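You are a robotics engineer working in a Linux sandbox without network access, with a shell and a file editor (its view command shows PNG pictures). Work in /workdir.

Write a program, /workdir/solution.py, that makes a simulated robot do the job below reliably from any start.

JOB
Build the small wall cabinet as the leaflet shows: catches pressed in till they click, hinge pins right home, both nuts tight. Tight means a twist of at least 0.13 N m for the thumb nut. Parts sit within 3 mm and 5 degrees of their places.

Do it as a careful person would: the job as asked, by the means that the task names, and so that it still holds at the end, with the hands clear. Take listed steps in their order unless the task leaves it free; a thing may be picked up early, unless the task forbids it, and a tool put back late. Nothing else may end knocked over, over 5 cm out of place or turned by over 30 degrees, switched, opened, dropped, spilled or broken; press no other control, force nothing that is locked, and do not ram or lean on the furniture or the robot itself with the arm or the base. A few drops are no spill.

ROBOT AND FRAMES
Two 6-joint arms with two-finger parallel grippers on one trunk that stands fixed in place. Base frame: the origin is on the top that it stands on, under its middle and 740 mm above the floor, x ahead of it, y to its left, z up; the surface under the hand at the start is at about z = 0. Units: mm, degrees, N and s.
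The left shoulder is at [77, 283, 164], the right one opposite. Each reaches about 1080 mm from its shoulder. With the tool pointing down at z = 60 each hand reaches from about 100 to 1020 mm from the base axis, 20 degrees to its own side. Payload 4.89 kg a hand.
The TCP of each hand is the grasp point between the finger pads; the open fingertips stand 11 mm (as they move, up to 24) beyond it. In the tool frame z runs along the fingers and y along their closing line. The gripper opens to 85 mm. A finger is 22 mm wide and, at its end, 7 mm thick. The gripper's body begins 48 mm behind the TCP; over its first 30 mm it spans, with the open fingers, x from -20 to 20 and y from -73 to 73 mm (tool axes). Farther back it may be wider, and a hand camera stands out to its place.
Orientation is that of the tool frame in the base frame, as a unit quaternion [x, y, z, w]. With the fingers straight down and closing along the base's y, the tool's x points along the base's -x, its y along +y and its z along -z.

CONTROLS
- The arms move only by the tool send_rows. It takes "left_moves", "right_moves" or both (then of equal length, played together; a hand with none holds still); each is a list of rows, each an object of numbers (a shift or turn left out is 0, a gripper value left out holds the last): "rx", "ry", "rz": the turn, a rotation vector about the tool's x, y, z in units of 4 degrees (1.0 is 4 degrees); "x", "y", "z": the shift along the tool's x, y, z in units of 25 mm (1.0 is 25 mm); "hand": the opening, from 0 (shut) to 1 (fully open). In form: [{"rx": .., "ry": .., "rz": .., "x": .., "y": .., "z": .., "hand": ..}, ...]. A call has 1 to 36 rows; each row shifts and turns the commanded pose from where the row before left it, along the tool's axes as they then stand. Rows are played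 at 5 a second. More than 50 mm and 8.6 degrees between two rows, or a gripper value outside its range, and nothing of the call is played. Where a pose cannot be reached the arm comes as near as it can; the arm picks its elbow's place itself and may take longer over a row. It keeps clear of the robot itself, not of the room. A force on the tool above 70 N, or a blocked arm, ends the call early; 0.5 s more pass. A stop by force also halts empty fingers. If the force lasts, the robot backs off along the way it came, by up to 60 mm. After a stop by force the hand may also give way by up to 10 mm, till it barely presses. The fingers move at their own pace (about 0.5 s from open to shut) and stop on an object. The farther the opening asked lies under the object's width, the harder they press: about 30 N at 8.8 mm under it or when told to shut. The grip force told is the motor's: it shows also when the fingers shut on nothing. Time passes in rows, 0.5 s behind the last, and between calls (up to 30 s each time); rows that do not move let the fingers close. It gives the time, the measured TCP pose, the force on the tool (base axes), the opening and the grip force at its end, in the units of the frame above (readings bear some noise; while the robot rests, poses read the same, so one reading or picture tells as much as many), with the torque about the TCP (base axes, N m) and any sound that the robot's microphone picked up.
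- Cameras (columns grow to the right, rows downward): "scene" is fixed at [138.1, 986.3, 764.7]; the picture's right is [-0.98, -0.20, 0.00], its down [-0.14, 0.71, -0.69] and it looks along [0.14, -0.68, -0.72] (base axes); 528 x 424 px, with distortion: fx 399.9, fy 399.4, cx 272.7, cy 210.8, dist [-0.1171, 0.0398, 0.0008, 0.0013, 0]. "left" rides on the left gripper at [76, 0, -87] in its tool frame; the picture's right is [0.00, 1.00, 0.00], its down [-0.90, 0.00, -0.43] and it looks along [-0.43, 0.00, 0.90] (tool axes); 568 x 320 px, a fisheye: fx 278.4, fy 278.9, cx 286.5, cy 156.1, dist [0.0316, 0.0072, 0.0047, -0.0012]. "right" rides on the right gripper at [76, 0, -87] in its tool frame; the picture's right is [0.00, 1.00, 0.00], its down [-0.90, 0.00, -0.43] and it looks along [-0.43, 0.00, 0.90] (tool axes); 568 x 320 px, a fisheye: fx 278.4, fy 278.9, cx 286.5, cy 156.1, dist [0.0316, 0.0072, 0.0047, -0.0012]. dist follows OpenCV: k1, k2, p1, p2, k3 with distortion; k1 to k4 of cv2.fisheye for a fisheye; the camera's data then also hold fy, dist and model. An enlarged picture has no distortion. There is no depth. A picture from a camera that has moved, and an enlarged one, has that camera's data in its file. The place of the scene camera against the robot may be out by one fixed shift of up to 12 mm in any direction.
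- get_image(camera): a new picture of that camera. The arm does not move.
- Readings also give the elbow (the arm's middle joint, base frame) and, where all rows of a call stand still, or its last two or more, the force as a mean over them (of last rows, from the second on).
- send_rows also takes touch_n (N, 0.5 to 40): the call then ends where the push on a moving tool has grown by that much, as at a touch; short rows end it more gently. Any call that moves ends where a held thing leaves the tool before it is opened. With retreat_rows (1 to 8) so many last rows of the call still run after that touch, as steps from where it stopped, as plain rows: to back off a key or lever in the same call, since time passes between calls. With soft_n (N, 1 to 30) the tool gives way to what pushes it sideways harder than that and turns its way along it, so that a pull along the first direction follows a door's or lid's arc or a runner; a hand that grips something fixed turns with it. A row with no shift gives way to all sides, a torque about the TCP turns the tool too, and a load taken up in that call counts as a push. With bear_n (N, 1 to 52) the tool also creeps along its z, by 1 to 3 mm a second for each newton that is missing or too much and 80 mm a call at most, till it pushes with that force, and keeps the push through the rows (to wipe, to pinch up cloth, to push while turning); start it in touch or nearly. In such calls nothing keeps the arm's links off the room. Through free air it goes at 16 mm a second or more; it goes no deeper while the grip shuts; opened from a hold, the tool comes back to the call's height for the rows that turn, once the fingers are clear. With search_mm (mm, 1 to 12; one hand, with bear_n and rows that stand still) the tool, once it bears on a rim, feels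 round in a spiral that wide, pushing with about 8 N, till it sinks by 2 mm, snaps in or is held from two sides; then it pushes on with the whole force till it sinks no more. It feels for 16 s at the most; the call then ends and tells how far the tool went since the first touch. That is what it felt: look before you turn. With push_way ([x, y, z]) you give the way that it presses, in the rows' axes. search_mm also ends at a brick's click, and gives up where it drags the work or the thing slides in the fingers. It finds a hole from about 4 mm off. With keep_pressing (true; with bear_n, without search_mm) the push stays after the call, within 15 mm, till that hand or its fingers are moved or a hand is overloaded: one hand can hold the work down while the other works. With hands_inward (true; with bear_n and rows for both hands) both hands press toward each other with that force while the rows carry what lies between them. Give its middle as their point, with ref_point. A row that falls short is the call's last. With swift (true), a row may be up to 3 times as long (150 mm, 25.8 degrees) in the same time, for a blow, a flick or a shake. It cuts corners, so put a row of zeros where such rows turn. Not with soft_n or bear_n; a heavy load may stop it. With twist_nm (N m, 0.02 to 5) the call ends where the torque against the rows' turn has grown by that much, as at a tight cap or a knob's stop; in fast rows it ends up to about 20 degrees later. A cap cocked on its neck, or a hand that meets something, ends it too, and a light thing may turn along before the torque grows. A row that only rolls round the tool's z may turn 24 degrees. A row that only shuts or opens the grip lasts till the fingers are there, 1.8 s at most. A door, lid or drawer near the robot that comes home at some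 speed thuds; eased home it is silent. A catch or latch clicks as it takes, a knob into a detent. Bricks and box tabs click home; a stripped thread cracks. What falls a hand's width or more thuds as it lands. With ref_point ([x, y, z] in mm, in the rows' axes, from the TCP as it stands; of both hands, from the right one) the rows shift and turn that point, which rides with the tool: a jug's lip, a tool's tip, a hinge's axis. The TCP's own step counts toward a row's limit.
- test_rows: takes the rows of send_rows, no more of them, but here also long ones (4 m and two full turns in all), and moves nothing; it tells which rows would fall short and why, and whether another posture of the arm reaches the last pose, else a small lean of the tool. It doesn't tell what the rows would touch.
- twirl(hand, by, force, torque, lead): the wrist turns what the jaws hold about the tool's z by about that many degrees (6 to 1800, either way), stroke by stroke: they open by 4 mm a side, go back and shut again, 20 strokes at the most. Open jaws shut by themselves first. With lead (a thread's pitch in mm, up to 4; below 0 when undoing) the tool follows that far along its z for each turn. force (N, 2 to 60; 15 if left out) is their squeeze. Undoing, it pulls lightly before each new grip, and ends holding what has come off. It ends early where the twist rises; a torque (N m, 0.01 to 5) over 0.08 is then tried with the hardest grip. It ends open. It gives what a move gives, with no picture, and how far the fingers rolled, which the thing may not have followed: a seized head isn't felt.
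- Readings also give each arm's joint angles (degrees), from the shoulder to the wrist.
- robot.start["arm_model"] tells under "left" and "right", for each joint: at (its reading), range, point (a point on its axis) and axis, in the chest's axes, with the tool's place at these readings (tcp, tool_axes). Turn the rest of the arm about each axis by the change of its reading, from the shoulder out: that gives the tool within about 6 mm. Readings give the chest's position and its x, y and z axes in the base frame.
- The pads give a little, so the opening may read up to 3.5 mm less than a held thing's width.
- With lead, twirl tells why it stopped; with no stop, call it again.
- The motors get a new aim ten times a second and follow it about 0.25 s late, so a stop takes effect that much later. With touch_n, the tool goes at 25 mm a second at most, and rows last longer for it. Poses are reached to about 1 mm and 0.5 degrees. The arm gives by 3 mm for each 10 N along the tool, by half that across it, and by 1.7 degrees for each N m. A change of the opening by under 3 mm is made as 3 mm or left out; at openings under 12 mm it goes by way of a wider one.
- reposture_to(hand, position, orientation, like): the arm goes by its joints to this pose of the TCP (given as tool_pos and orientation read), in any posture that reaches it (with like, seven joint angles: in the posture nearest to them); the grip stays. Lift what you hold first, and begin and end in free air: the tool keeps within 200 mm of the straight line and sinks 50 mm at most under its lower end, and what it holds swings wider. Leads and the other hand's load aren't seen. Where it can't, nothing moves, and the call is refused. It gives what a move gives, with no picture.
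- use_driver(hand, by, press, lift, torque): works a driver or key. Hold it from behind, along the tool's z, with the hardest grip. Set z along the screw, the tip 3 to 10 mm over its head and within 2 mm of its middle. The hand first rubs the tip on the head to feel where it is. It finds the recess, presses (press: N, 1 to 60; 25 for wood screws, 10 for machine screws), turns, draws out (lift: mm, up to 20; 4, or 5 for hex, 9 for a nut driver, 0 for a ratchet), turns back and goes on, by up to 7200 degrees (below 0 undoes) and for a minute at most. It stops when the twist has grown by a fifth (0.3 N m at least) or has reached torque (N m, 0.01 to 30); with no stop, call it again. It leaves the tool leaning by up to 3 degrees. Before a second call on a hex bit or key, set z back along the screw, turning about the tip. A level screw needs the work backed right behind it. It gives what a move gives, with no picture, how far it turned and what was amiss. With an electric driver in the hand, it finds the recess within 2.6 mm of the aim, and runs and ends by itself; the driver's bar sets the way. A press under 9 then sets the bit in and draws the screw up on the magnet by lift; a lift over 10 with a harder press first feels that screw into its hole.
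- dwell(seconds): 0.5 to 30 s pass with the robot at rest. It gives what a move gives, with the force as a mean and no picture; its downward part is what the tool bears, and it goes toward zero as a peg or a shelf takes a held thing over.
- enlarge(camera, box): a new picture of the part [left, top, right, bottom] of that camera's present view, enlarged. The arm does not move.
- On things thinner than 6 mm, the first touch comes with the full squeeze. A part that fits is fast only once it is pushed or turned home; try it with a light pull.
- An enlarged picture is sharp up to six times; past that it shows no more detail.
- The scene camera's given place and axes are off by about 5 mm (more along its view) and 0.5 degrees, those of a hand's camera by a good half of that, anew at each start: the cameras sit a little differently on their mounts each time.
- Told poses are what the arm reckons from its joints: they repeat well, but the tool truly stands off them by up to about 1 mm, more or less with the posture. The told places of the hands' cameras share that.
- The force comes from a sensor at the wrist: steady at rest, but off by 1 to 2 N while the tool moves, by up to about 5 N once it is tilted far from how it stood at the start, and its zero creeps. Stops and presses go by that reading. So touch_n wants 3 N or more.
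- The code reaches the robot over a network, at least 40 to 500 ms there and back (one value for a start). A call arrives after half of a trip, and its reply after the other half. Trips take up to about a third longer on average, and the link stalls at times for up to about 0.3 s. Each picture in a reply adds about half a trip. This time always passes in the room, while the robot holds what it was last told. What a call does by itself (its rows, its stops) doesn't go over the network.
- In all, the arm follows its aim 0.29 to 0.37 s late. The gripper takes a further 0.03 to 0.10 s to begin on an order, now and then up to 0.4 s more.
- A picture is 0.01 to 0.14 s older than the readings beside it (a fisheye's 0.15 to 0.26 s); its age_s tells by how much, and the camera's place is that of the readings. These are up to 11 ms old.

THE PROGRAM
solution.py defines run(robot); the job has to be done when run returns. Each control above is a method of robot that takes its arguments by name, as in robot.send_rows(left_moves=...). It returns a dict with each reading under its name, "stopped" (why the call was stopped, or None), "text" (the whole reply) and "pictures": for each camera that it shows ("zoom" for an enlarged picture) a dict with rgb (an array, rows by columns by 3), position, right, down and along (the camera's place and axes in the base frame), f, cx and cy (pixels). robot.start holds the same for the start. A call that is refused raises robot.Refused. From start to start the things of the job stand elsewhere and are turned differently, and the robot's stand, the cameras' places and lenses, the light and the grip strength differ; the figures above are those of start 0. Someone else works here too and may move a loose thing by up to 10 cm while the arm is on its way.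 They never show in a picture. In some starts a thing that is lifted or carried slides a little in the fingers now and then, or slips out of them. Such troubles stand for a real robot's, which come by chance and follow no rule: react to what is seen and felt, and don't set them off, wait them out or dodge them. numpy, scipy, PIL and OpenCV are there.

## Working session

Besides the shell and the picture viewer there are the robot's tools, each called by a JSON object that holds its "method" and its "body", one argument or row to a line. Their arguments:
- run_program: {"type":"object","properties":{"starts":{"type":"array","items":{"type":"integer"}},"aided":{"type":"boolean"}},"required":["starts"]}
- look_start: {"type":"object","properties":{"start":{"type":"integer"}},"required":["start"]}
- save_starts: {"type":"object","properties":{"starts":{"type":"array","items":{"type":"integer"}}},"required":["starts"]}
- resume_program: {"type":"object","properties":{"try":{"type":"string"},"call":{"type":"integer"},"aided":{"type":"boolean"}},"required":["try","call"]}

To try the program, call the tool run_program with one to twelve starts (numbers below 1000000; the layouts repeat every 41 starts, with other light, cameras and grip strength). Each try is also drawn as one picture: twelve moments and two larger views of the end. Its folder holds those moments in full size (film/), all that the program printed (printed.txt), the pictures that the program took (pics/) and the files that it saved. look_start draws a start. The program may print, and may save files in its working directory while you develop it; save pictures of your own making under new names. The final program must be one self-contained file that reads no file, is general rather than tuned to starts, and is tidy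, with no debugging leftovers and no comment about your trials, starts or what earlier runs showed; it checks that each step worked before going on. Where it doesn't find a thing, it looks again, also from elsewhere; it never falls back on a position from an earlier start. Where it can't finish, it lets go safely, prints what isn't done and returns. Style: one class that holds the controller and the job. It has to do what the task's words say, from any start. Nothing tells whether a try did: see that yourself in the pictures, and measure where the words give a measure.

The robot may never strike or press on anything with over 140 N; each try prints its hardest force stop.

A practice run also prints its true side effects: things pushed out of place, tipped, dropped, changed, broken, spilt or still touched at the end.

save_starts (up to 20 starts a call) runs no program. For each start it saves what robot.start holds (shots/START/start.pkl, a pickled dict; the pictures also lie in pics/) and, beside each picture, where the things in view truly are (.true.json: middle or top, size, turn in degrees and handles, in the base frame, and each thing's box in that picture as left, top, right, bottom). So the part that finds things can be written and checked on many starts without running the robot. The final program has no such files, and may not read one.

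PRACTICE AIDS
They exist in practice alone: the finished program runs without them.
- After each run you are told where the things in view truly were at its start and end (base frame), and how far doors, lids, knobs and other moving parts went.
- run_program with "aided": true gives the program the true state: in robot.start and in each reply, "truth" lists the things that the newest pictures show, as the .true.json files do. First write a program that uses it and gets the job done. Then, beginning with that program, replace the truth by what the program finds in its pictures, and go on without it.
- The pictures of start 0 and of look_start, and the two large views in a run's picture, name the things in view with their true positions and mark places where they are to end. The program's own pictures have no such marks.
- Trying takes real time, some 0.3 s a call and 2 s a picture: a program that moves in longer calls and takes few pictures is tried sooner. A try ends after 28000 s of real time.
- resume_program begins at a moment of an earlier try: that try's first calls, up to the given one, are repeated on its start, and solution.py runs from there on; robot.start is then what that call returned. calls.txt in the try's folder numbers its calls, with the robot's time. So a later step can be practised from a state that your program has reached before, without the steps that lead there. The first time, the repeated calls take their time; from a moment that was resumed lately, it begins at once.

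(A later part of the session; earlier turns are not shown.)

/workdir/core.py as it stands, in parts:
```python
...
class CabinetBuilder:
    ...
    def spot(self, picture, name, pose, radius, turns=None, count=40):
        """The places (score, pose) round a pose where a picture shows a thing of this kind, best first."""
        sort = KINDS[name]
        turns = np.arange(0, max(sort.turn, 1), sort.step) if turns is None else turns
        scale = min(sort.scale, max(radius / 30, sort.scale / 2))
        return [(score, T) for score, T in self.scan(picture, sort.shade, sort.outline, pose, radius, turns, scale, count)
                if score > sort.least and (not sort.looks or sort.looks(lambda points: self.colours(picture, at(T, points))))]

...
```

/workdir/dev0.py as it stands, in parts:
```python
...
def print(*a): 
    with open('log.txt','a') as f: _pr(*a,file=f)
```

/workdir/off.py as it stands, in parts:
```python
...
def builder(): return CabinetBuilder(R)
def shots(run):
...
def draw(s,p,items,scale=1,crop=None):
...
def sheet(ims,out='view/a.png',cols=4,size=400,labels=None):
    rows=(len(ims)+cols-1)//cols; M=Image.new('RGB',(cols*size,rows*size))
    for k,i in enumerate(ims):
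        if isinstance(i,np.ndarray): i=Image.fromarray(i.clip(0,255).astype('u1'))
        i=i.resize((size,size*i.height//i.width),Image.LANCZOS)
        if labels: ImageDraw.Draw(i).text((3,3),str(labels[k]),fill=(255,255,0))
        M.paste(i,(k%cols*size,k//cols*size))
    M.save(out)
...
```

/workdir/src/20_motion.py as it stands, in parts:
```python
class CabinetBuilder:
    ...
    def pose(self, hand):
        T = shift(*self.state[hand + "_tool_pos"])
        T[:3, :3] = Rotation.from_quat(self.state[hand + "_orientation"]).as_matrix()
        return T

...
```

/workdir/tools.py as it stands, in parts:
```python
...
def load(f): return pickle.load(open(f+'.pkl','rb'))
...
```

```bash
cd /workdir && cat src/50_handle.py src/60_job.py
```

```text
    # ------------------------------------------------------------------ taking and placing

    def ease(self, hand, T, width, thing, lift):
        """How well the hand can work at T on a thing, coming from `lift` behind; below 0 where it cannot."""
        behind = T @ shift(z=-lift)
        arms = [self.joints(hand, pose) for pose in (T, behind)]
        if None in arms:
            return -np.inf
        gripper = self.gripper_balls(width)
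        balls = np.vstack([np.c_[at(T, gripper[:, :3]), gripper[:, 3]], arms[0][3]])
        room = self.clearance(balls, [thing]) + 1
        if room < 0 or (balls[:, 2] - balls[:, 3]).min() < -0.5:
            return -np.inf
        robot = -np.inf
        for heading in PARKING:
            other = self.parked(OTHER[hand], heading)
            robot = max(robot, min(self.robot_gap(hand, pose, width, other) for pose in (T, behind)))
            if robot > 45:
                break
        if robot < 0:
            return -np.inf
        sight = self.clearance(beads(at(behind, MOUNT[:3, 3]), at(T, (0, 0, 10)), 4, 30), [thing]) > 0
        tried = sum(np.exp(-norm((T - H)[:3, 3]) / 30 - min(norm(turn_between(T, H @ S)) for S in HALF_TURN) / 30)
                    for other, H in self.hindered if other == hand)
        merit = 200 + 2 * min(room, 12) + 1.5 * min(robot, 45) + 25 * sight + min(arms[0][0][2], 60) / 3 \
            + 3 * min(self.gap(balls, self.clutter), 10) - 80 * tried \
            - np.degrees(np.arccos(min(-T[2, 2], 1))) - max(abs(arms[0][0][5]) - 60, 0) / 12
        return max(merit, 1)

    def plans(self, thing, places, grasps):
        """The ways (merit, hand, grasp, width, turn) of taking a thing to one of the places, best first."""
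        plans = []
        for hand in HANDS:
            for rank, (grasp, width) in enumerate(grasps):
                picks = [(self.ease(hand, thing.pose @ S @ grasp, width + 14, thing, 100), S) for S in KINDS[thing.name].alike]
                if max(here for here, _ in picks) > 0:
                    there = max(self.ease(hand, place @ grasp, width + 6, thing, 60) for place in places)
                    plans += [(here + there - rank, hand, grasp, width, S) for here, S in picks if here + there > 0]
        return sorted(plans, key=lambda plan: -plan[0])

    def settle(self, hand, goal, back=(0, 0, 4), turns=True):
        """Aims the tool closely at a pose. Each move ends a little off at random, so the misses are averaged."""
        self.move(hand, goal, step=25, rest=3)
        for count in range(1, 7):
            T = self.pose(hand)
            turn = turn_between(T, goal) * turns
            askew = abs(turn[2]) > 0.15 or norm(turn) > 0.4
            end = shift(*(goal - T)[:3, 3] / count) @ T @ spin(turn * askew)
            if self.move(hand, shift(*back) @ end @ spin(UP * 1.2 * askew), end, rest=3)["stopped"]:
                raise RuntimeError("the hand met something")
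            if count > 1 and not askew:
                return

    def back_off(self, hand, distance):
        return self.move(hand, self.pose(hand) @ shift(z=-distance), step=30, rest=2)

    def check_load(self, hand):
        thing = self.held[hand]
        if thing is not None and self.width(hand) < thing.width - 4:
            self.held[hand] = None
            self.forget(thing)
            self.note("LOST", thing.name, self.pose(hand)[:3, 3])
            raise RuntimeError("the " + thing.name + " slipped out of the fingers")

    def take(self, hand, thing, grasp, width, turn):
        """Measures a thing from behind its grasp, grips it and lifts it."""
        if not self.examine(hand, thing):
            self.forget(*self.loose(*PARTS))
            self.mistaken.append((thing.name, thing.pose[:2, 3]))
            raise RuntimeError("the " + thing.name + " was not where it had been seen")
        goal = thing.pose @ turn @ grasp
        tips = at(goal, [(x, y, fingertip(width)) for x in (-11, 11) for y in (-width / 2, width / 2)])
        goal = shift(z=max(0.8 - tips[:, 2].min(), 0)) @ goal
        self.settle(hand, goal @ shift(z=-28))
        self.move(hand, self.pose(hand) @ shift(z=28), touch_n=6, step=5, rest=2)
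        if at(inv(goal), self.pose(hand)[:3, 3])[2] > -3:
            self.grip(hand, 0)
        self.note("  grip", self.width(hand), self.force(hand), at(inv(goal), self.pose(hand)[:3, 3]).round(2))
        if not width - 3.5 < self.width(hand) < width + 1.5:
            self.grip(hand, width + 14)
            self.back_off(hand, 80)
            self.hindered.append((hand, goal))
            raise RuntimeError("the grip missed the " + thing.name)
        error = inv(self.pose(hand)) @ thing.pose @ turn @ grasp
        thing.in_hand = shift(error[0, 3], 0, error[2, 3]) @ spin((0, turn_between(np.eye(4), error)[1], 0)) @ inv(grasp)
        thing.width, self.held[hand] = width, thing
        self.slide(hand, UP * 14, step=5)
        self.back_off(hand, 90)

    def pick(self, thing, plans):
        """Takes a thing by the first plan that the arm can follow; gives the hand, or None."""
        tried = []
        for _, hand, grasp, width, turn in plans:
            T = thing.pose @ turn @ grasp
            if len(tried) < 8 and not any(h == hand and np.allclose(T, H, atol=0.4) for h, H in tried):
                tried.append((hand, T))
                if self.go(hand, T @ shift(z=-100), [T], opening=width + 14):
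                    self.note("pick", thing.name, hand, round(_), "lean", round(np.degrees(np.arccos(min(-T[2, 2], 1)))), "at", grasp[:3, 3].round())
                    self.take(hand, thing, grasp, width, turn)
                    return hand
                self.hindered.append((hand, T))
        return None

    def carry(self, hand, places, offset, **options):
        """Takes the held thing to `offset` beside the handiest of the places; gives its number, or None."""
        thing = self.held[hand]
        poses = [place @ inv(thing.in_hand) for place in places]
        merits = [self.ease(hand, T, thing.width + 6, thing, 60) for T in poses]
        for i in np.argsort(merits)[::-1][:6]:
            if self.go(hand, shift(*offset) @ poses[i], [poses[i]], **options):
                return i
        return None

    def aim(self, hand, seat):
        """The tool's pose that has the held thing on a seat of the cabinet."""
        return self.cabinet.pose @ seat @ inv(self.held[hand].in_hand)

    def lower(self, hand, goal, force=5.0, beyond=2.0, step=5.0):
        """Goes down to a pose till it is felt; gives how far short of it the tool ended."""
        self.slide(hand, UP * (goal[2, 3] - beyond - self.pose(hand)[2, 3]), touch_n=force, step=step, rest=1)
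        return self.pose(hand)[2, 3] - goal[2, 3]

    def feel_in(self, hand, force=8.0, reach=3.5, **options):
        return self.send(hand, [{}] * 2, bear_n=force, search_mm=reach, **options)

    def release(self, hand, seat=None, wider=9.0, back=80.0):
        thing, self.held[hand] = self.held[hand], None
        thing.seat = seat
        thing.pose = self.pose(hand) @ thing.in_hand if seat is None else self.cabinet.pose @ seat
        self.grip(hand, thing.width + wider)
        self.back_off(hand, back)

    def put_down(self, hand, places):
        """Sets the held thing down on one of the places."""
        thing = self.held[hand]
        chosen = self.carry(hand, places, UP * 45)
        if chosen is None:
            raise RuntimeError("no way to put the " + thing.name + " down")
        goal = places[chosen] @ inv(thing.in_hand)
        self.settle(hand, shift(z=12) @ goal)
        self.note("  down", round(self.lower(hand, goal, 3.5, 1.0, 2.5), 2))
        self.release(hand)
        thing.pose[2, 3] = places[chosen][2, 3]

    def free_spots(self, thing):
        """Bare places on the table, roomy and central ones first."""
        points = np.array([(x, y, 0.0) for x in range(130, 560, 25) for y in range(-400, 420, 25)])
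        _, bare = self.against_table(np.vstack([points + offset for offset in self.ring((0, 0, 0), 22, 8)]))
        points = points[bare.reshape(8, -1).all(0)]
        rooms = [min(self.clearance(np.array([(x, y, z, 0) for z in (8, 60)]), [thing]),
                     norm(self.clutter[:, :2] - (x, y)).min(), 70) for x, y, _ in points]
        spots = []
        for i in np.argsort(0.12 * norm(points - (240, 0, 0)) - rooms):
            if rooms[i] > 25 and all(norm(points[i] - spot) > 55 for spot in spots):
                spots.append(points[i])
        return spots[:6]

    def shift_nearer(self, thing, places):
        """Moves a thing to a free spot from where one hand can take it to the places."""
        sort, options = KINDS[thing.name], []
        for spot in self.free_spots(thing):
            poses = [frame(spot + UP * min(sort.heights), yaw) for yaw in range(0, 360, 30)]
            for pose in poses if sort.turn else poses[:1]:
                balls = filling(thing.name)
                if self.clearance(np.c_[at(pose, balls[:, :3]), balls[:, 3]], [thing]) > 12:
                    with self.imagine(thing, pose):
                        options += [(plan[0], pose) for plan in self.plans(thing, places, sort.grasps)[:1]]
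            if len(options) > (5 if sort.turn else 1):
                break
        options.sort(key=lambda option: -option[0])
        rests = [pose @ S for merit, pose in options[:5] if merit > options[0][0] - 40
                 for S in (sort.alike[::3] if not sort.turn else [np.eye(4)])]
        hand = rests and self.pick(thing, self.plans(thing, rests, sort.grasps + list(sort.makeshift)))
        if not hand:
            raise RuntimeError("no hand can take the " + thing.name)
        self.put_down(hand, rests)

    @contextmanager
    def imagine(self, thing, pose):
        true_pose, thing.pose = thing.pose, pose
        yield
        thing.pose = true_pose

    def fetch(self, name, places):
        """Gets a thing of this kind into a hand that can bring it to one of the places; gives that hand."""
        for hand in HANDS:
            if self.held[hand] is not None and self.held[hand].name == name:
                return hand
        if not self.loose(name):
            self.survey()
        if not self.loose(name):
            raise RuntimeError("no " + name + " was found")
        for moved_nearer in (False, True):
            choices = [(self.plans(thing, places, KINDS[name].grasps), thing) for thing in self.loose(name)]
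            for plans, thing in sorted(choices, key=lambda choice: -choice[0][0][0] if choice[0] else 0):
                hand = self.pick(thing, plans)
                if hand:
                    return hand
            if not moved_nearer:
                self.shift_nearer(self.loose(name)[0], places)
        raise RuntimeError("no hand can bring the " + name)

    def bring(self, name, seat, offset):
        """Fetches a part to `offset` (cabinet's axes) beside its seat and measures the cabinet from there.

        Gives the hand and the seat, turned as the part is.
        """
        seats = [seat @ S for S in KINDS[name].alike]
        hand = self.fetch(name, [self.cabinet.pose @ T for T in seats])
        for _ in range(2):
            chosen = self.carry(hand, [self.cabinet.pose @ T for T in seats], self.cabinet.pose[:3, :3] @ offset)
            if chosen is None:
                raise RuntimeError("no way to the cabinet with the " + name)
            if self.glance(hand):
                self.measure_held(hand)
                return hand, seats[chosen]
            self.look_for_cabinet(hand)
        raise RuntimeError("the cabinet could not be measured")

    def measure_held(self, hand):
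        thing = self.held[hand]
        points = at(thing.in_hand, corners(thing.name, 5))
        points[:, 0] = np.maximum(points[:, 0], -18)
        self.shoot(hand, at(self.pose(hand), points))

    def measure_door(self, hand):
        """The door can swivel on the stud that it is held by."""
        door = self.held[hand]
        self.held[hand] = None
        picture = self.shoot(hand, at(self.pose(hand), [(x, y, 26) for x in (-40, 190) for y in (-170, 170)]))
        self.held[hand] = door
        stud = shift(*at(inv(door.in_hand), (0, 0, 18)))

        def outline(eye):
            return moved(inv(stud), door_outline(eye))

        score, pose = self.scan(picture, lightness, outline, picture["tool"] @ door.in_hand @ stud, 3, np.arange(-20, 20.1), 1.5)[0]
        pose, share = self.fit([(picture, lightness, outline)], pose, (1.5, 1.5, 1.5, 1.5, 1.5, 2), (4, 2, 1, 0.5, 0.5))
        change = inv(picture["tool"] @ door.in_hand @ stud) @ pose
        self.note("  held door", round(score, 2), round(share, 2), change[:3, 3].round(2), turn_between(np.eye(4), change).round(2))
        if share < 0.7:
            raise RuntimeError("the door could not be measured in the hand")
        door.in_hand = inv(picture["tool"]) @ pose @ inv(stud)
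        return pose @ inv(stud)

    def note(self, *words):
        pass

    # ------------------------------------------------------------------ the job

    def prepare(self):
        """Looks over the table and gauges both cameras."""
        if self.cabinet is None:
            self.survey()
        for hand in HANDS:
            if hand not in self.calibrated:
                self.calibrate(hand)

    def make_room(self):
        """Draws the cabinet nearer if the leaflet stands in the way of a hinge pin."""
        ends = np.c_[at(self.cabinet.pose, [(s * 232, HINGE_Y, HINGE_Z - 6) for s in (1, -1)]), (8, 8)]
        others = [thing for thing in self.things if thing.name != "leaflet"]
        lack = 10 - self.clearance(ends, others)
        self.note("room", round(lack, 1))
        if lack < 3:
            return
        walls = [self.cabinet.pose @ frame((s * 144, 25, RIM), 90 + flip) @ from_above(-20, 12.0)[0]
                 for s in (1, -1) for flip in (0, 180)]
        near = sorted(walls, key=lambda T: T[0, 3])[:2]
        free = self.clearance(np.c_[at(self.cabinet.pose, filling("cabinet")[:, :3]), filling("cabinet")[:, 3]],
                              [self.cabinet, *self.loose("leaflet")])
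        pull = np.array([-min(1.15 * lack, free - 3, 35), 0, 0])
        self.note("pull", pull, free)
        for hand, T in sorted(((hand, T) for hand in HANDS for T in near), key=lambda way: -self.ease(*way, 30, self.cabinet, 60)):
            if self.go(hand, shift(z=60) @ T, [T, shift(*pull) @ T], opening=34):
                if self.lower(hand, T, beyond=0) < 3:
                    self.grip(hand, 0)
                    self.slide(hand, pull, step=3, rest=2)
                    self.set_cabinet(shift(*pull) @ self.cabinet.pose)
                    self.grip(hand, 34)
                self.back_off(hand, 80)
                self.look_for_cabinet(hand)
                return

    def insert(self, hand, seat, entry, force=5.0):
        """Lowers the held part by `entry` into its seat, feeling for the way in if it bears on the rim."""
        goal = self.aim(hand, seat)
        self.settle(hand, shift(z=entry + 3) @ goal)
        short = self.lower(hand, goal, force)
        self.note("  short", round(short, 2))
        for _ in range(2):
            if short > 2.5:
                self.feel_in(hand)
                short = self.lower(hand, goal, force + 2)
                self.note("  short", round(short, 2), at(inv(goal), self.pose(hand)[:3, 3]).round(2))
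        if short > 2.5:
            self.slide(hand, UP * (entry + 25 - short), step=15)
            raise RuntimeError("the " + self.held[hand].name + " did not go in")

    def inspect(self, hand, thing):
        self.shoot(hand, at(thing.pose, corners(thing.name, 12)))

    def set_in(self, name, seat, entry):
        """Puts a board or a rail into its grooves, or a spacer or the bar on the studs."""
        hand, seat = self.bring(name, seat, UP * (entry + 16))
        thing = self.held[hand]
        self.insert(hand, seat, entry)
        self.release(hand, seat, back=entry + 50)
        self.inspect(hand, thing)

    def stand_up(self):
        """Turns a lying catch on to its stem, with a grip that leans over its magnet."""
        if not self.loose("lying catch"):
            return
        catch = ([thing for thing in self.held.values() if thing is not None] + self.loose("lying catch"))[0]
        places = [frame(spot + 10.5 * UP, yaw) @ inv(LIE) for spot in self.free_spots(catch)[:3] for yaw in range(0, 360, 45)]
        hand = self.fetch("lying catch", places)
        catch = self.held[hand]
        self.put_down(hand, places)
        catch.name, catch.pose = "standing catch", frame(catch.pose[:3, 3])

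    def set_catch(self, block):
        if not self.loose("standing catch", "lying catch"):
            self.survey()
        if not self.loose("standing catch"):
            self.stand_up()
        hand, seat = self.bring("standing catch", frame((*block, BLOCK_TOP + 2.5)), UP * 38)
        catch, goal = self.held[hand], self.aim(hand, seat)
        self.shoot(hand, np.vstack([self.ring(at(self.cabinet.pose, (*block, BLOCK_TOP)), 14), at(self.pose(hand) @ catch.in_hand, corners(catch.name, 4))]))
        self.settle(hand, shift(z=11) @ goal)
        short = self.lower(hand, goal, 6)
        heard = self.state["text"]
        if "snap" not in heard and short > 4:
            heard += self.feel_in(hand, 12)["text"]
        if "snap" not in heard:
            heard += self.send(hand, [{}] * 8, bear_n=25)["text"]
        self.note("  short", round(short, 2), at(inv(goal), self.pose(hand)[:3, 3]).round(2))
        if "snap" not in heard:
            self.slide(hand, UP * 35, step=15)
            raise RuntimeError("the catch did not click")
        self.release(hand, seat, back=50)
        self.inspect(hand, catch)

    def set_door(self):
        seat, hinge, slowly = frame((0, 0, RIM)), (0, HINGE_Y, 0), {"step": 20, "turn": 3, "rest": 5}
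        hand = self.fetch("door", [self.cabinet.pose @ seat])
        door = self.held[hand]
        self.measure_door(hand)
        for aside in (130, 90, 60):
            if self.go(hand, shift(*self.cabinet.pose[:3, :3] @ (0, -aside, 100)) @ self.aim(hand, seat), **slowly):
                self.measure_door(hand)
                picture = self.shoot(hand, at(self.cabinet.pose, [(x, y, RIM) for x in (-170, 170) for y in (0, 130)]))
                if not (self.find_cabinet(picture) or self.find_cabinet(picture, 120)):
                    self.note("cabinet unseen")
                break
        if not self.go(hand, shift(z=30) @ self.aim(hand, seat), [self.aim(hand, seat)], **slowly):
            raise RuntimeError("no way to the cabinet with the door")
        for _ in range(5):
            pose = self.measure_door(hand)
            if abs(turn_between(pose, self.cabinet.pose)[2]) < 0.35 and norm(turn_between(pose, self.cabinet.pose)) < 1:
                break
            self.move(hand, shift(z=24) @ self.aim(hand, seat), step=5, turn=1, rest=4)
        miss = at(self.cabinet.pose @ seat, hinge) - at(pose, hinge)
        goal = shift(*miss) @ self.pose(hand)
        for sideways in (0, 1.2, -1.2):
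            self.settle(hand, shift(*self.cabinet.pose[:3, :3] @ (sideways, 0, 18)) @ goal, turns=False)
            short = self.lower(hand, goal, 5, 3, 2.5)
            self.note("  short", round(short, 2), self.force(hand), self.torque(hand))
            if short < 2.5:
                break
            self.slide(hand, UP * (20 - short), step=4)
        else:
            raise RuntimeError("the door's knuckles did not go between the cabinet's")
        self.release(hand, seat, 20, 100)
        picture = self.look_for_cabinet(hand)

    def set_pin(self, side):
        seat = frame((side * 134.5, HINGE_Y, HINGE_Z), 90 + 90 * side)
        hand, seat = self.bring("pin", seat, np.array([side * 56.0, 0, 22]))
        pin = self.held[hand]
        out = side * self.cabinet.pose[:3, 0]
        self.settle(hand, shift(*out * 54) @ self.aim(hand, seat), out * 3)
        for push in (14, 60, 60, 60):
            before = self.cabinet.pose
            remaining = (self.pose(hand) - self.aim(hand, seat))[:3, 3] @ out
            self.note("  pin", round(remaining, 2), at(inv(self.aim(hand, seat)), self.pose(hand)[:3, 3]).round(2), self.force(hand))
            if remaining < 1.0:
                break
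            self.slide(hand, -out * min(push, remaining + 2), step=3, touch_n=12, rest=3)
            if not self.glance(hand):
                self.note("  no glance")
            if push == 14 and (before - self.cabinet.pose)[:3, 3] @ out > 3:
                self.slide(hand, out * 14, step=5)
                self.back_off(hand, 30)
                raise RuntimeError("the pin missed its hole")
        self.release(hand, seat, back=50)
        self.inspect(hand, pin)

    def set_nut(self, stud):
        hand, seat = self.bring("nut", frame((*stud, RIM + 48.5)), UP * 24)
        nut, goal = self.held[hand], self.aim(hand, seat)
        self.settle(hand, shift(z=11) @ goal)
        self.note("  short", round(self.lower(hand, goal, 4), 2))
        self.feel_in(hand)
        self.note("  felt", at(inv(goal), self.pose(hand)[:3, 3]).round(2))
        self.held[hand], rolled = None, 0
        for _ in range(3):
            reply = self.call("twirl", hand=hand, by=1200, force=15, torque=0.17, lead=1.0)
            if reply["stopped"]:
                break
        self.held[hand] = nut
        self.note("  end", at(inv(goal), self.pose(hand)[:3, 3]).round(2))
        self.release(hand, seat, back=50)
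        self.inspect(hand, nut)

    def steps(self):
        yield "looking over the table", self.prepare, ()
        yield "making room", self.make_room, ()
        for i, block in enumerate(BLOCKS, 1):
            yield f"catch {i}", self.set_catch, (block,)
        for i, x in enumerate(GROOVES, 1):
            yield f"shelf {i}", self.set_in, ("shelf", frame((x, 0, FLOOR + 36), 90), RIM - FLOOR)
        yield "divider", self.set_in, ("divider", frame((0, 0, FLOOR + 29)), RIM - FLOOR)
        for i, x in enumerate(NOTCHES, 1):
            yield f"rail {i}", self.set_in, ("rail", frame((x, 0, NOTCH_FLOOR + 4), 90), RIM - NOTCH_FLOOR)
        yield "door", self.set_door, ()
        for i, side in enumerate(sorted((1, -1), key=lambda side: -side * self.cabinet.pose[0, 0]), 1):
            yield f"hinge pin {i}", self.set_pin, (side,)
        for i, stud in enumerate(STUDS, 1):
            yield f"spacer {i}", self.set_in, ("spacer", frame((*stud, RIM + 22)), STUD_TOP - DOOR_THICK)
        yield "pull bar", self.set_in, ("bar", frame((0, STUDS[0][1], RIM + 36)), STUD_TOP - 32)
        for i, stud in enumerate(STUDS, 1):
            yield f"nut {i}", self.set_nut, (stud,)
```

```bash
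cd /workdir && for f in dev.py mkexp.py off.py show.py t.py; do echo "#### $f"; cat $f; done; ls runs | tr '\n' ' '
```

```text
#### dev.py

import pickle, time
from PIL import Image
np.set_printoptions(precision=2, suppress=True, linewidth=170)
def log(*a):
    with open('log.txt','a') as f: print(*a,file=f)
def brief(r):
    known=('clock','left_','right_','chest','left joints','right joints')
    return ' / '.join(l for l in r['text'].split('\n') if not l.startswith(known))
class Dev(CabinetBuilder):
    def __init__(s,robot):
        s.truth=robot.start.get('truth') or []; s.ncall=0; s.tag=''; s.known={}
        s.note_truth(s.truth)
        super().__init__(robot)
    def note_truth(s,ts):
        for t in ts: s.known[(t['name'],tuple(t['centre']))]=t
    def call(s,name,**k):
        r=super().call(name,**k); s.ncall+=1
        if r.get('truth'): s.truth=r['truth']; s.note_truth(s.truth)
        b=brief(r)
        if name in('send_rows','twirl','reposture_to','dwell') and (b or set(k)-{'left_moves','right_moves'}):
            h=k.get('hand') or ('left' if 'left_moves' in k else 'right')
            log('  #%d %.0fs'%(s.ncall,r['clock']),name,h[0],{a:(np.round(v,2).tolist() if not isinstance(v,str) else v) for a,v in k.items() if 'moves' not in a},r[h+'_tool_pos'],'F',r[h+'_contact_force'],'T',r[h+'_ft_torque'],'w',r[h+'_gripper_width'],'|',b.replace('the commanded pose now lies on the row\'s line, as far along as the tool got','').replace('the force on the tool changed by as much as was asked','touch'))
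        if name=='test_rows' and b!='every row is in reach': log('  #%d test'%s.ncall,b[:250])
        return r
    def shoot(s,hand,points):
        p=super().shoot(hand,points)
        q=dict(p,rgb=None,free=np.packbits(p['free']),mount=s.mount[hand],truth=s.truth,tag=s.tag,call=s.ncall,things=[(t.name,t.pose,t.seat,t.in_hand,t is s.held[hand]) for t in s.things]); p['call']=s.ncall
        pickle.dump(q,open('p%03d.pkl'%s.ncall,'wb'))
        return p
    def true(s,name): return [t for t in s.known.values() if t['name']==name]
    def say(s,h,tag=''):
        r=s.state; log(tag,'#%d %.0fs'%(s.ncall,r['clock']),r[h+'_tool_pos'],r[h+'_orientation'],'F',r[h+'_contact_force'],'T',r[h+'_ft_torque'],'w',r[h+'_gripper_width'],r[h+'_finger_force'])

    def note(s,*w): log('#%d'%s.ncall,*w)
    KEEP=('mount','opening','held','things','cabinet','door','calibrated','axes_fix','lens','ncall')
    def save(s,tag):
        d={k:getattr(s,k) for k in s.KEEP}; d['lens']={h:dict(v,rgb=np.zeros((320,568,0))) for h,v in d['lens'].items()}
        pickle.dump(d,open('state_%s.pkl'%tag,'wb')); log('== %s at call %d, %.0f s'%(tag,s.ncall,s.state['clock']))
    @classmethod
    def resume(cls,robot,blob):
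        import base64
        s=cls.__new__(cls); s.robot=robot; s.state=robot.start; s.truth=[]; s.known={}; s.tag=''; s.survey_pictures=[]
        s.__dict__.update(pickle.loads(base64.b64decode(blob)))
        if 'clock' not in s.state: s.call('dwell',seconds=0.5)
        return s
    def trial(s,tag,f,*a):
        import traceback
        s.tag=tag; log('--',tag)
        try: r=f(*a)
        except Exception: log(traceback.format_exc()[-700:]); r=None
        s.call('dwell',seconds=0.5); s.save(tag); return r
#### mkexp.py
"""mkexp.py body.py [start ...| state.pkl] : builds solution.py with known things (by start) or a saved state"""
import sys,pickle,base64,subprocess,glob
head=''
if sys.argv[2:] and sys.argv[2].endswith('.pkl'):
    head='\nBLOB=%r\n'%base64.b64encode(open(sys.argv[2],'rb').read())
    print('resume at call',pickle.load(open(sys.argv[2],'rb'))['ncall'])
elif sys.argv[2:]:
    d={n:(pickle.load(open('shots/%s/start.pkl'%n,'rb'))['left_tool_pos'],pickle.load(open(sorted(glob.glob('runs/*_start%s/things.pkl'%n))[-1],'rb'))) for n in sys.argv[2:]}
    head='''
import base64
STOCK=pickle.loads(base64.b64decode(%r))
def stocked(robot):
    s=Dev(robot); n=min(STOCK,key=lambda n:norm(np.array(STOCK[n][0])-robot.start['left_tool_pos']))
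    s.things=STOCK[n][1]; s.cabinet,=s.loose('cabinet'); s.door,=s.loose('door'); return s,int(n)
'''%base64.b64encode(pickle.dumps(d))
open('exp.py','w').write(head+open(sys.argv[1]).read()); subprocess.run(['./build.sh','exp.py'])
#### off.py
import glob, pickle, os, sys, json
import numpy as np, cv2
from PIL import Image, ImageDraw
from core import *
np.set_printoptions(precision=2, suppress=True, linewidth=170)
class R: start=pickle.load(open('/workdir/shots/9/start.pkl','rb'))
def builder(): return CabinetBuilder(R)
def shots(run):
    fs=sorted(glob.glob(run+'/p[0-9]*.pkl'),key=lambda f:int(os.path.basename(f)[1:-4])); ims=sorted(glob.glob(run+'/pics/*zoom.png'),key=lambda f:int(os.path.basename(f).split('_')[0]))
    out=[]
    for f,i in zip(fs,ims[len(ims)-len(fs):]):
        p=pickle.load(open(f,'rb')); p['rgb']=np.array(Image.open(i).convert('RGB'),np.float32); p['file']=i; out.append(p)
        if 'free' in p: p['free']=np.unpackbits(p['free']).reshape(568,568)
        else:
            s=builder(); s.state=dict(s.state); h=p['hand']; o=OTHER[h]; s.state[h+'_gripper_width']=p['width']; T=s.parked(o)
            s.state[o+'_tool_pos']=T[:3,3]; s.state[o+'_orientation']=Rotation.from_matrix(T[:3,:3]).as_quat(); p['free']=s.free_view(p)
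    return out
def draw(s,p,items,scale=1,crop=None):
    im=Image.fromarray(p['rgb'].astype('u1')).resize((568*scale,568*scale),Image.BICUBIC); d=ImageDraw.Draw(im); allp=[]
    for T,outline,*col in items:
        Tc=inv(s.camera(p))@T; e=outline(inv(Tc)[:3,3]); P=at(Tc,e[:,:3]); ok=s.in_sight(p,P)
        for (u,v),o in zip((s.project(p,P)+.5)*scale-.5,ok):
            d.ellipse([u-.6,v-.6,u+.6,v+.6],fill=(col[0] if col else (255,0,0)) if o else (0,120,255)); allp.append((u,v))
    if crop:
        a=np.array(allp); c=(a.min(0)+a.max(0))/2; im=im.crop((c[0]-crop,c[1]-crop,c[0]+crop,c[1]+crop))
    return im
def sheet(ims,out='view/a.png',cols=4,size=400,labels=None):
    rows=(len(ims)+cols-1)//cols; M=Image.new('RGB',(cols*size,rows*size))
    for k,i in enumerate(ims):
        if isinstance(i,np.ndarray): i=Image.fromarray(i.clip(0,255).astype('u1'))
        i=i.resize((size,size*i.height//i.width),Image.LANCZOS)
        if labels: ImageDraw.Draw(i).text((3,3),str(labels[k]),fill=(255,255,0))
        M.paste(i,(k%cols*size,k//cols*size))
    M.save(out)
def truth_cab(p):
    c=[t for t in p['truth'] if t['name']=='small cabinet'][0]
    return frame((*c['centre'][:2],0),c['yaw'])@shift(0,6.75,0)
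def overlay(p,names=None,scale=2):
    s=builder(); s.mount[p['hand']]=p['mount']; items=[]
    for n,pose,seat,in_hand,held in p['things']:
        if KINDS[n].outline and (names is None or n in names): items.append((p['tool']@in_hand if held else pose,KINDS[n].outline,(0,255,0) if held else (255,0,0)))
    return draw(s,p,items,scale)
def pick(run,calls): 
    P={p['call']:p for p in shots(run)}; return [P[c] for c in calls] if calls else list(P.values())
#### show.py
from off import *
# show.py cols size run:calls ...
ims=[];labs=[]
for a in sys.argv[3:]:
    run,_,c=a.partition(':'); raw=run.endswith('!'); run=glob.glob('runs/'+run.rstrip('!'))[0]
    for p in pick(run,[int(x) for x in c.split(',') if x]): ims.append(p['rgb'] if raw else overlay(p)); labs.append('%s #%d %s'%(run[5:],p['call'],p['tag']))
sheet(ims,cols=int(sys.argv[1]),size=int(sys.argv[2]),labels=labs)
#### t.py
from off import *
import time
for run in sorted(glob.glob('runs/012_*'))[int(sys.argv[1])::2]:
    s=builder(); s.survey_pictures=[p for p in shots(run) if p['tag']=='survey']
    K=pickle.load(open(run+'/truth.pkl','rb')); t0=time.time()
    s.take_stock(); o=[]
    for t in s.things:
        c=at(t.pose,(0,-6.7,0)) if t.name in('cabinet','door') else t.pose[:3,3]
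        d,k=min(((norm(c[:2]-k['centre'][:2]),i) for i,k in enumerate(K))); k=K[k]
        if t.name not in('leaflet','rack','strip') and (d>8 or k['name'][-3:]!=t.name[-3:] or (t.name in('cabinet','door') and abs(wrap(k['yaw']-yaw_of(t.pose)))>3)): o.append('%s(%d,%d,%d)'%(t.name,*t.pose[:2,3],yaw_of(t.pose)))
    print(run[14:],len(s.things),'%.0fs'%(time.time()-t0),len(s.clutter),*o,'missing',[n for n in PARTS if s.missing(n)],[t.name[0] for t in s.things if 'catch' in t.name]); pickle.dump((s.things,s.clutter),open(run+'/things2.pkl','wb'))
002_start1 004_start9 005_start9 006_start9 007_start9 008_start9 009_start12 009_start13 009_start20 009_start9 010_start9 011_start9 012_start11 012_start12 012_start13 012_start17 012_start2 012_start20 012_start5 012_start9 013_start12 013_start13 014_start12 014_start13 015_start12 016_start12 016_start13 017_start13 018_start12 
```

```bash
cd /workdir && cat > t3.py <<'EOF'
from off import *
ims=[];labs=[]
for run in sorted(glob.glob('runs/012_*')):
    s=builder(); s.survey_pictures=[p for p in shots(run) if p['tag']=='survey']
    things,clutter=pickle.load(open(run+'/things2.pkl','rb'))
    K=pickle.load(open(run+'/truth.pkl','rb'))
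    print(run,[(k['name'],k['centre']) for k in K if 'catch' in k['name']],[(t.name[0],t.pose[:3,3].round()) for t in things if 'catch' in t.name])
    for t in things:
        if t.name=='standing catch':
            best=None
            for p in s.survey_pictures:
                r=s.spot(p,t.name,t.pose,5,count=1)
                if r and (best is None or r[0][0]>best[0]): best=(r[0][0],p)
            if best:
                ims.append(draw(s,best[1],[(t.pose,magnet_outline)],3,90)); labs.append('%s %.2f'%(run[14:],best[0]))
sheet(ims,cols=6,size=200,labels=labs)
EOF
python3 t3.py
```

```text
runs/012_start11 [('magnet catch', [130.0, 280.0, 7.0]), ('magnet catch', [129.0, 227.0, 7.0])] [('s', array([ 335., -104.,   12.])), ('s', array([291.,  73.,  12.]))]
runs/012_start12 [('magnet catch', [237.0, 143.0, 12.0]), ('magnet catch', [150.0, 202.0, 7.0])] [('s', array([242., 145.,  12.])), ('s', array([305., -70.,  12.]))]
runs/012_start13 [('magnet catch', [107.0, 196.0, 7.0]), ('magnet catch', [169.0, 211.0, 7.0])] [('s', array([355., -72.,  12.])), ('s', array([332., -27.,  12.]))]
runs/012_start17 [('magnet catch', [148.0, 374.0, 7.0]), ('magnet catch', [215.0, 154.0, 12.0])] [('s', array([211., 157.,  12.])), ('s', array([ 306., -125.,   12.]))]
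runs/012_start2 [('magnet catch', [215.0, 390.0, 12.0]), ('magnet catch', [263.0, 408.0, 7.0])] [('s', array([219., 391.,  12.])), ('s', array([536., 124.,  12.]))]
runs/012_start20 [('magnet catch', [215.0, 190.0, 12.0]), ('magnet catch', [131.0, 30.0, 7.0])] [('s', array([212., 194.,  12.])), ('s', array([366., -92.,  12.]))]
runs/012_start5 [('magnet catch', [60.0, 222.0, 7.0]), ('magnet catch', [118.0, 189.0, 7.0])] [('s', array([441., -55.,  12.])), ('s', array([441., -96.,  12.]))]
runs/012_start9 [('magnet catch', [205.0, 222.0, 12.0]), ('magnet catch', [103.0, 70.0, 7.0])] [('s', array([204., 224.,  12.])), ('s', array([322., -73.,  12.]))]
```

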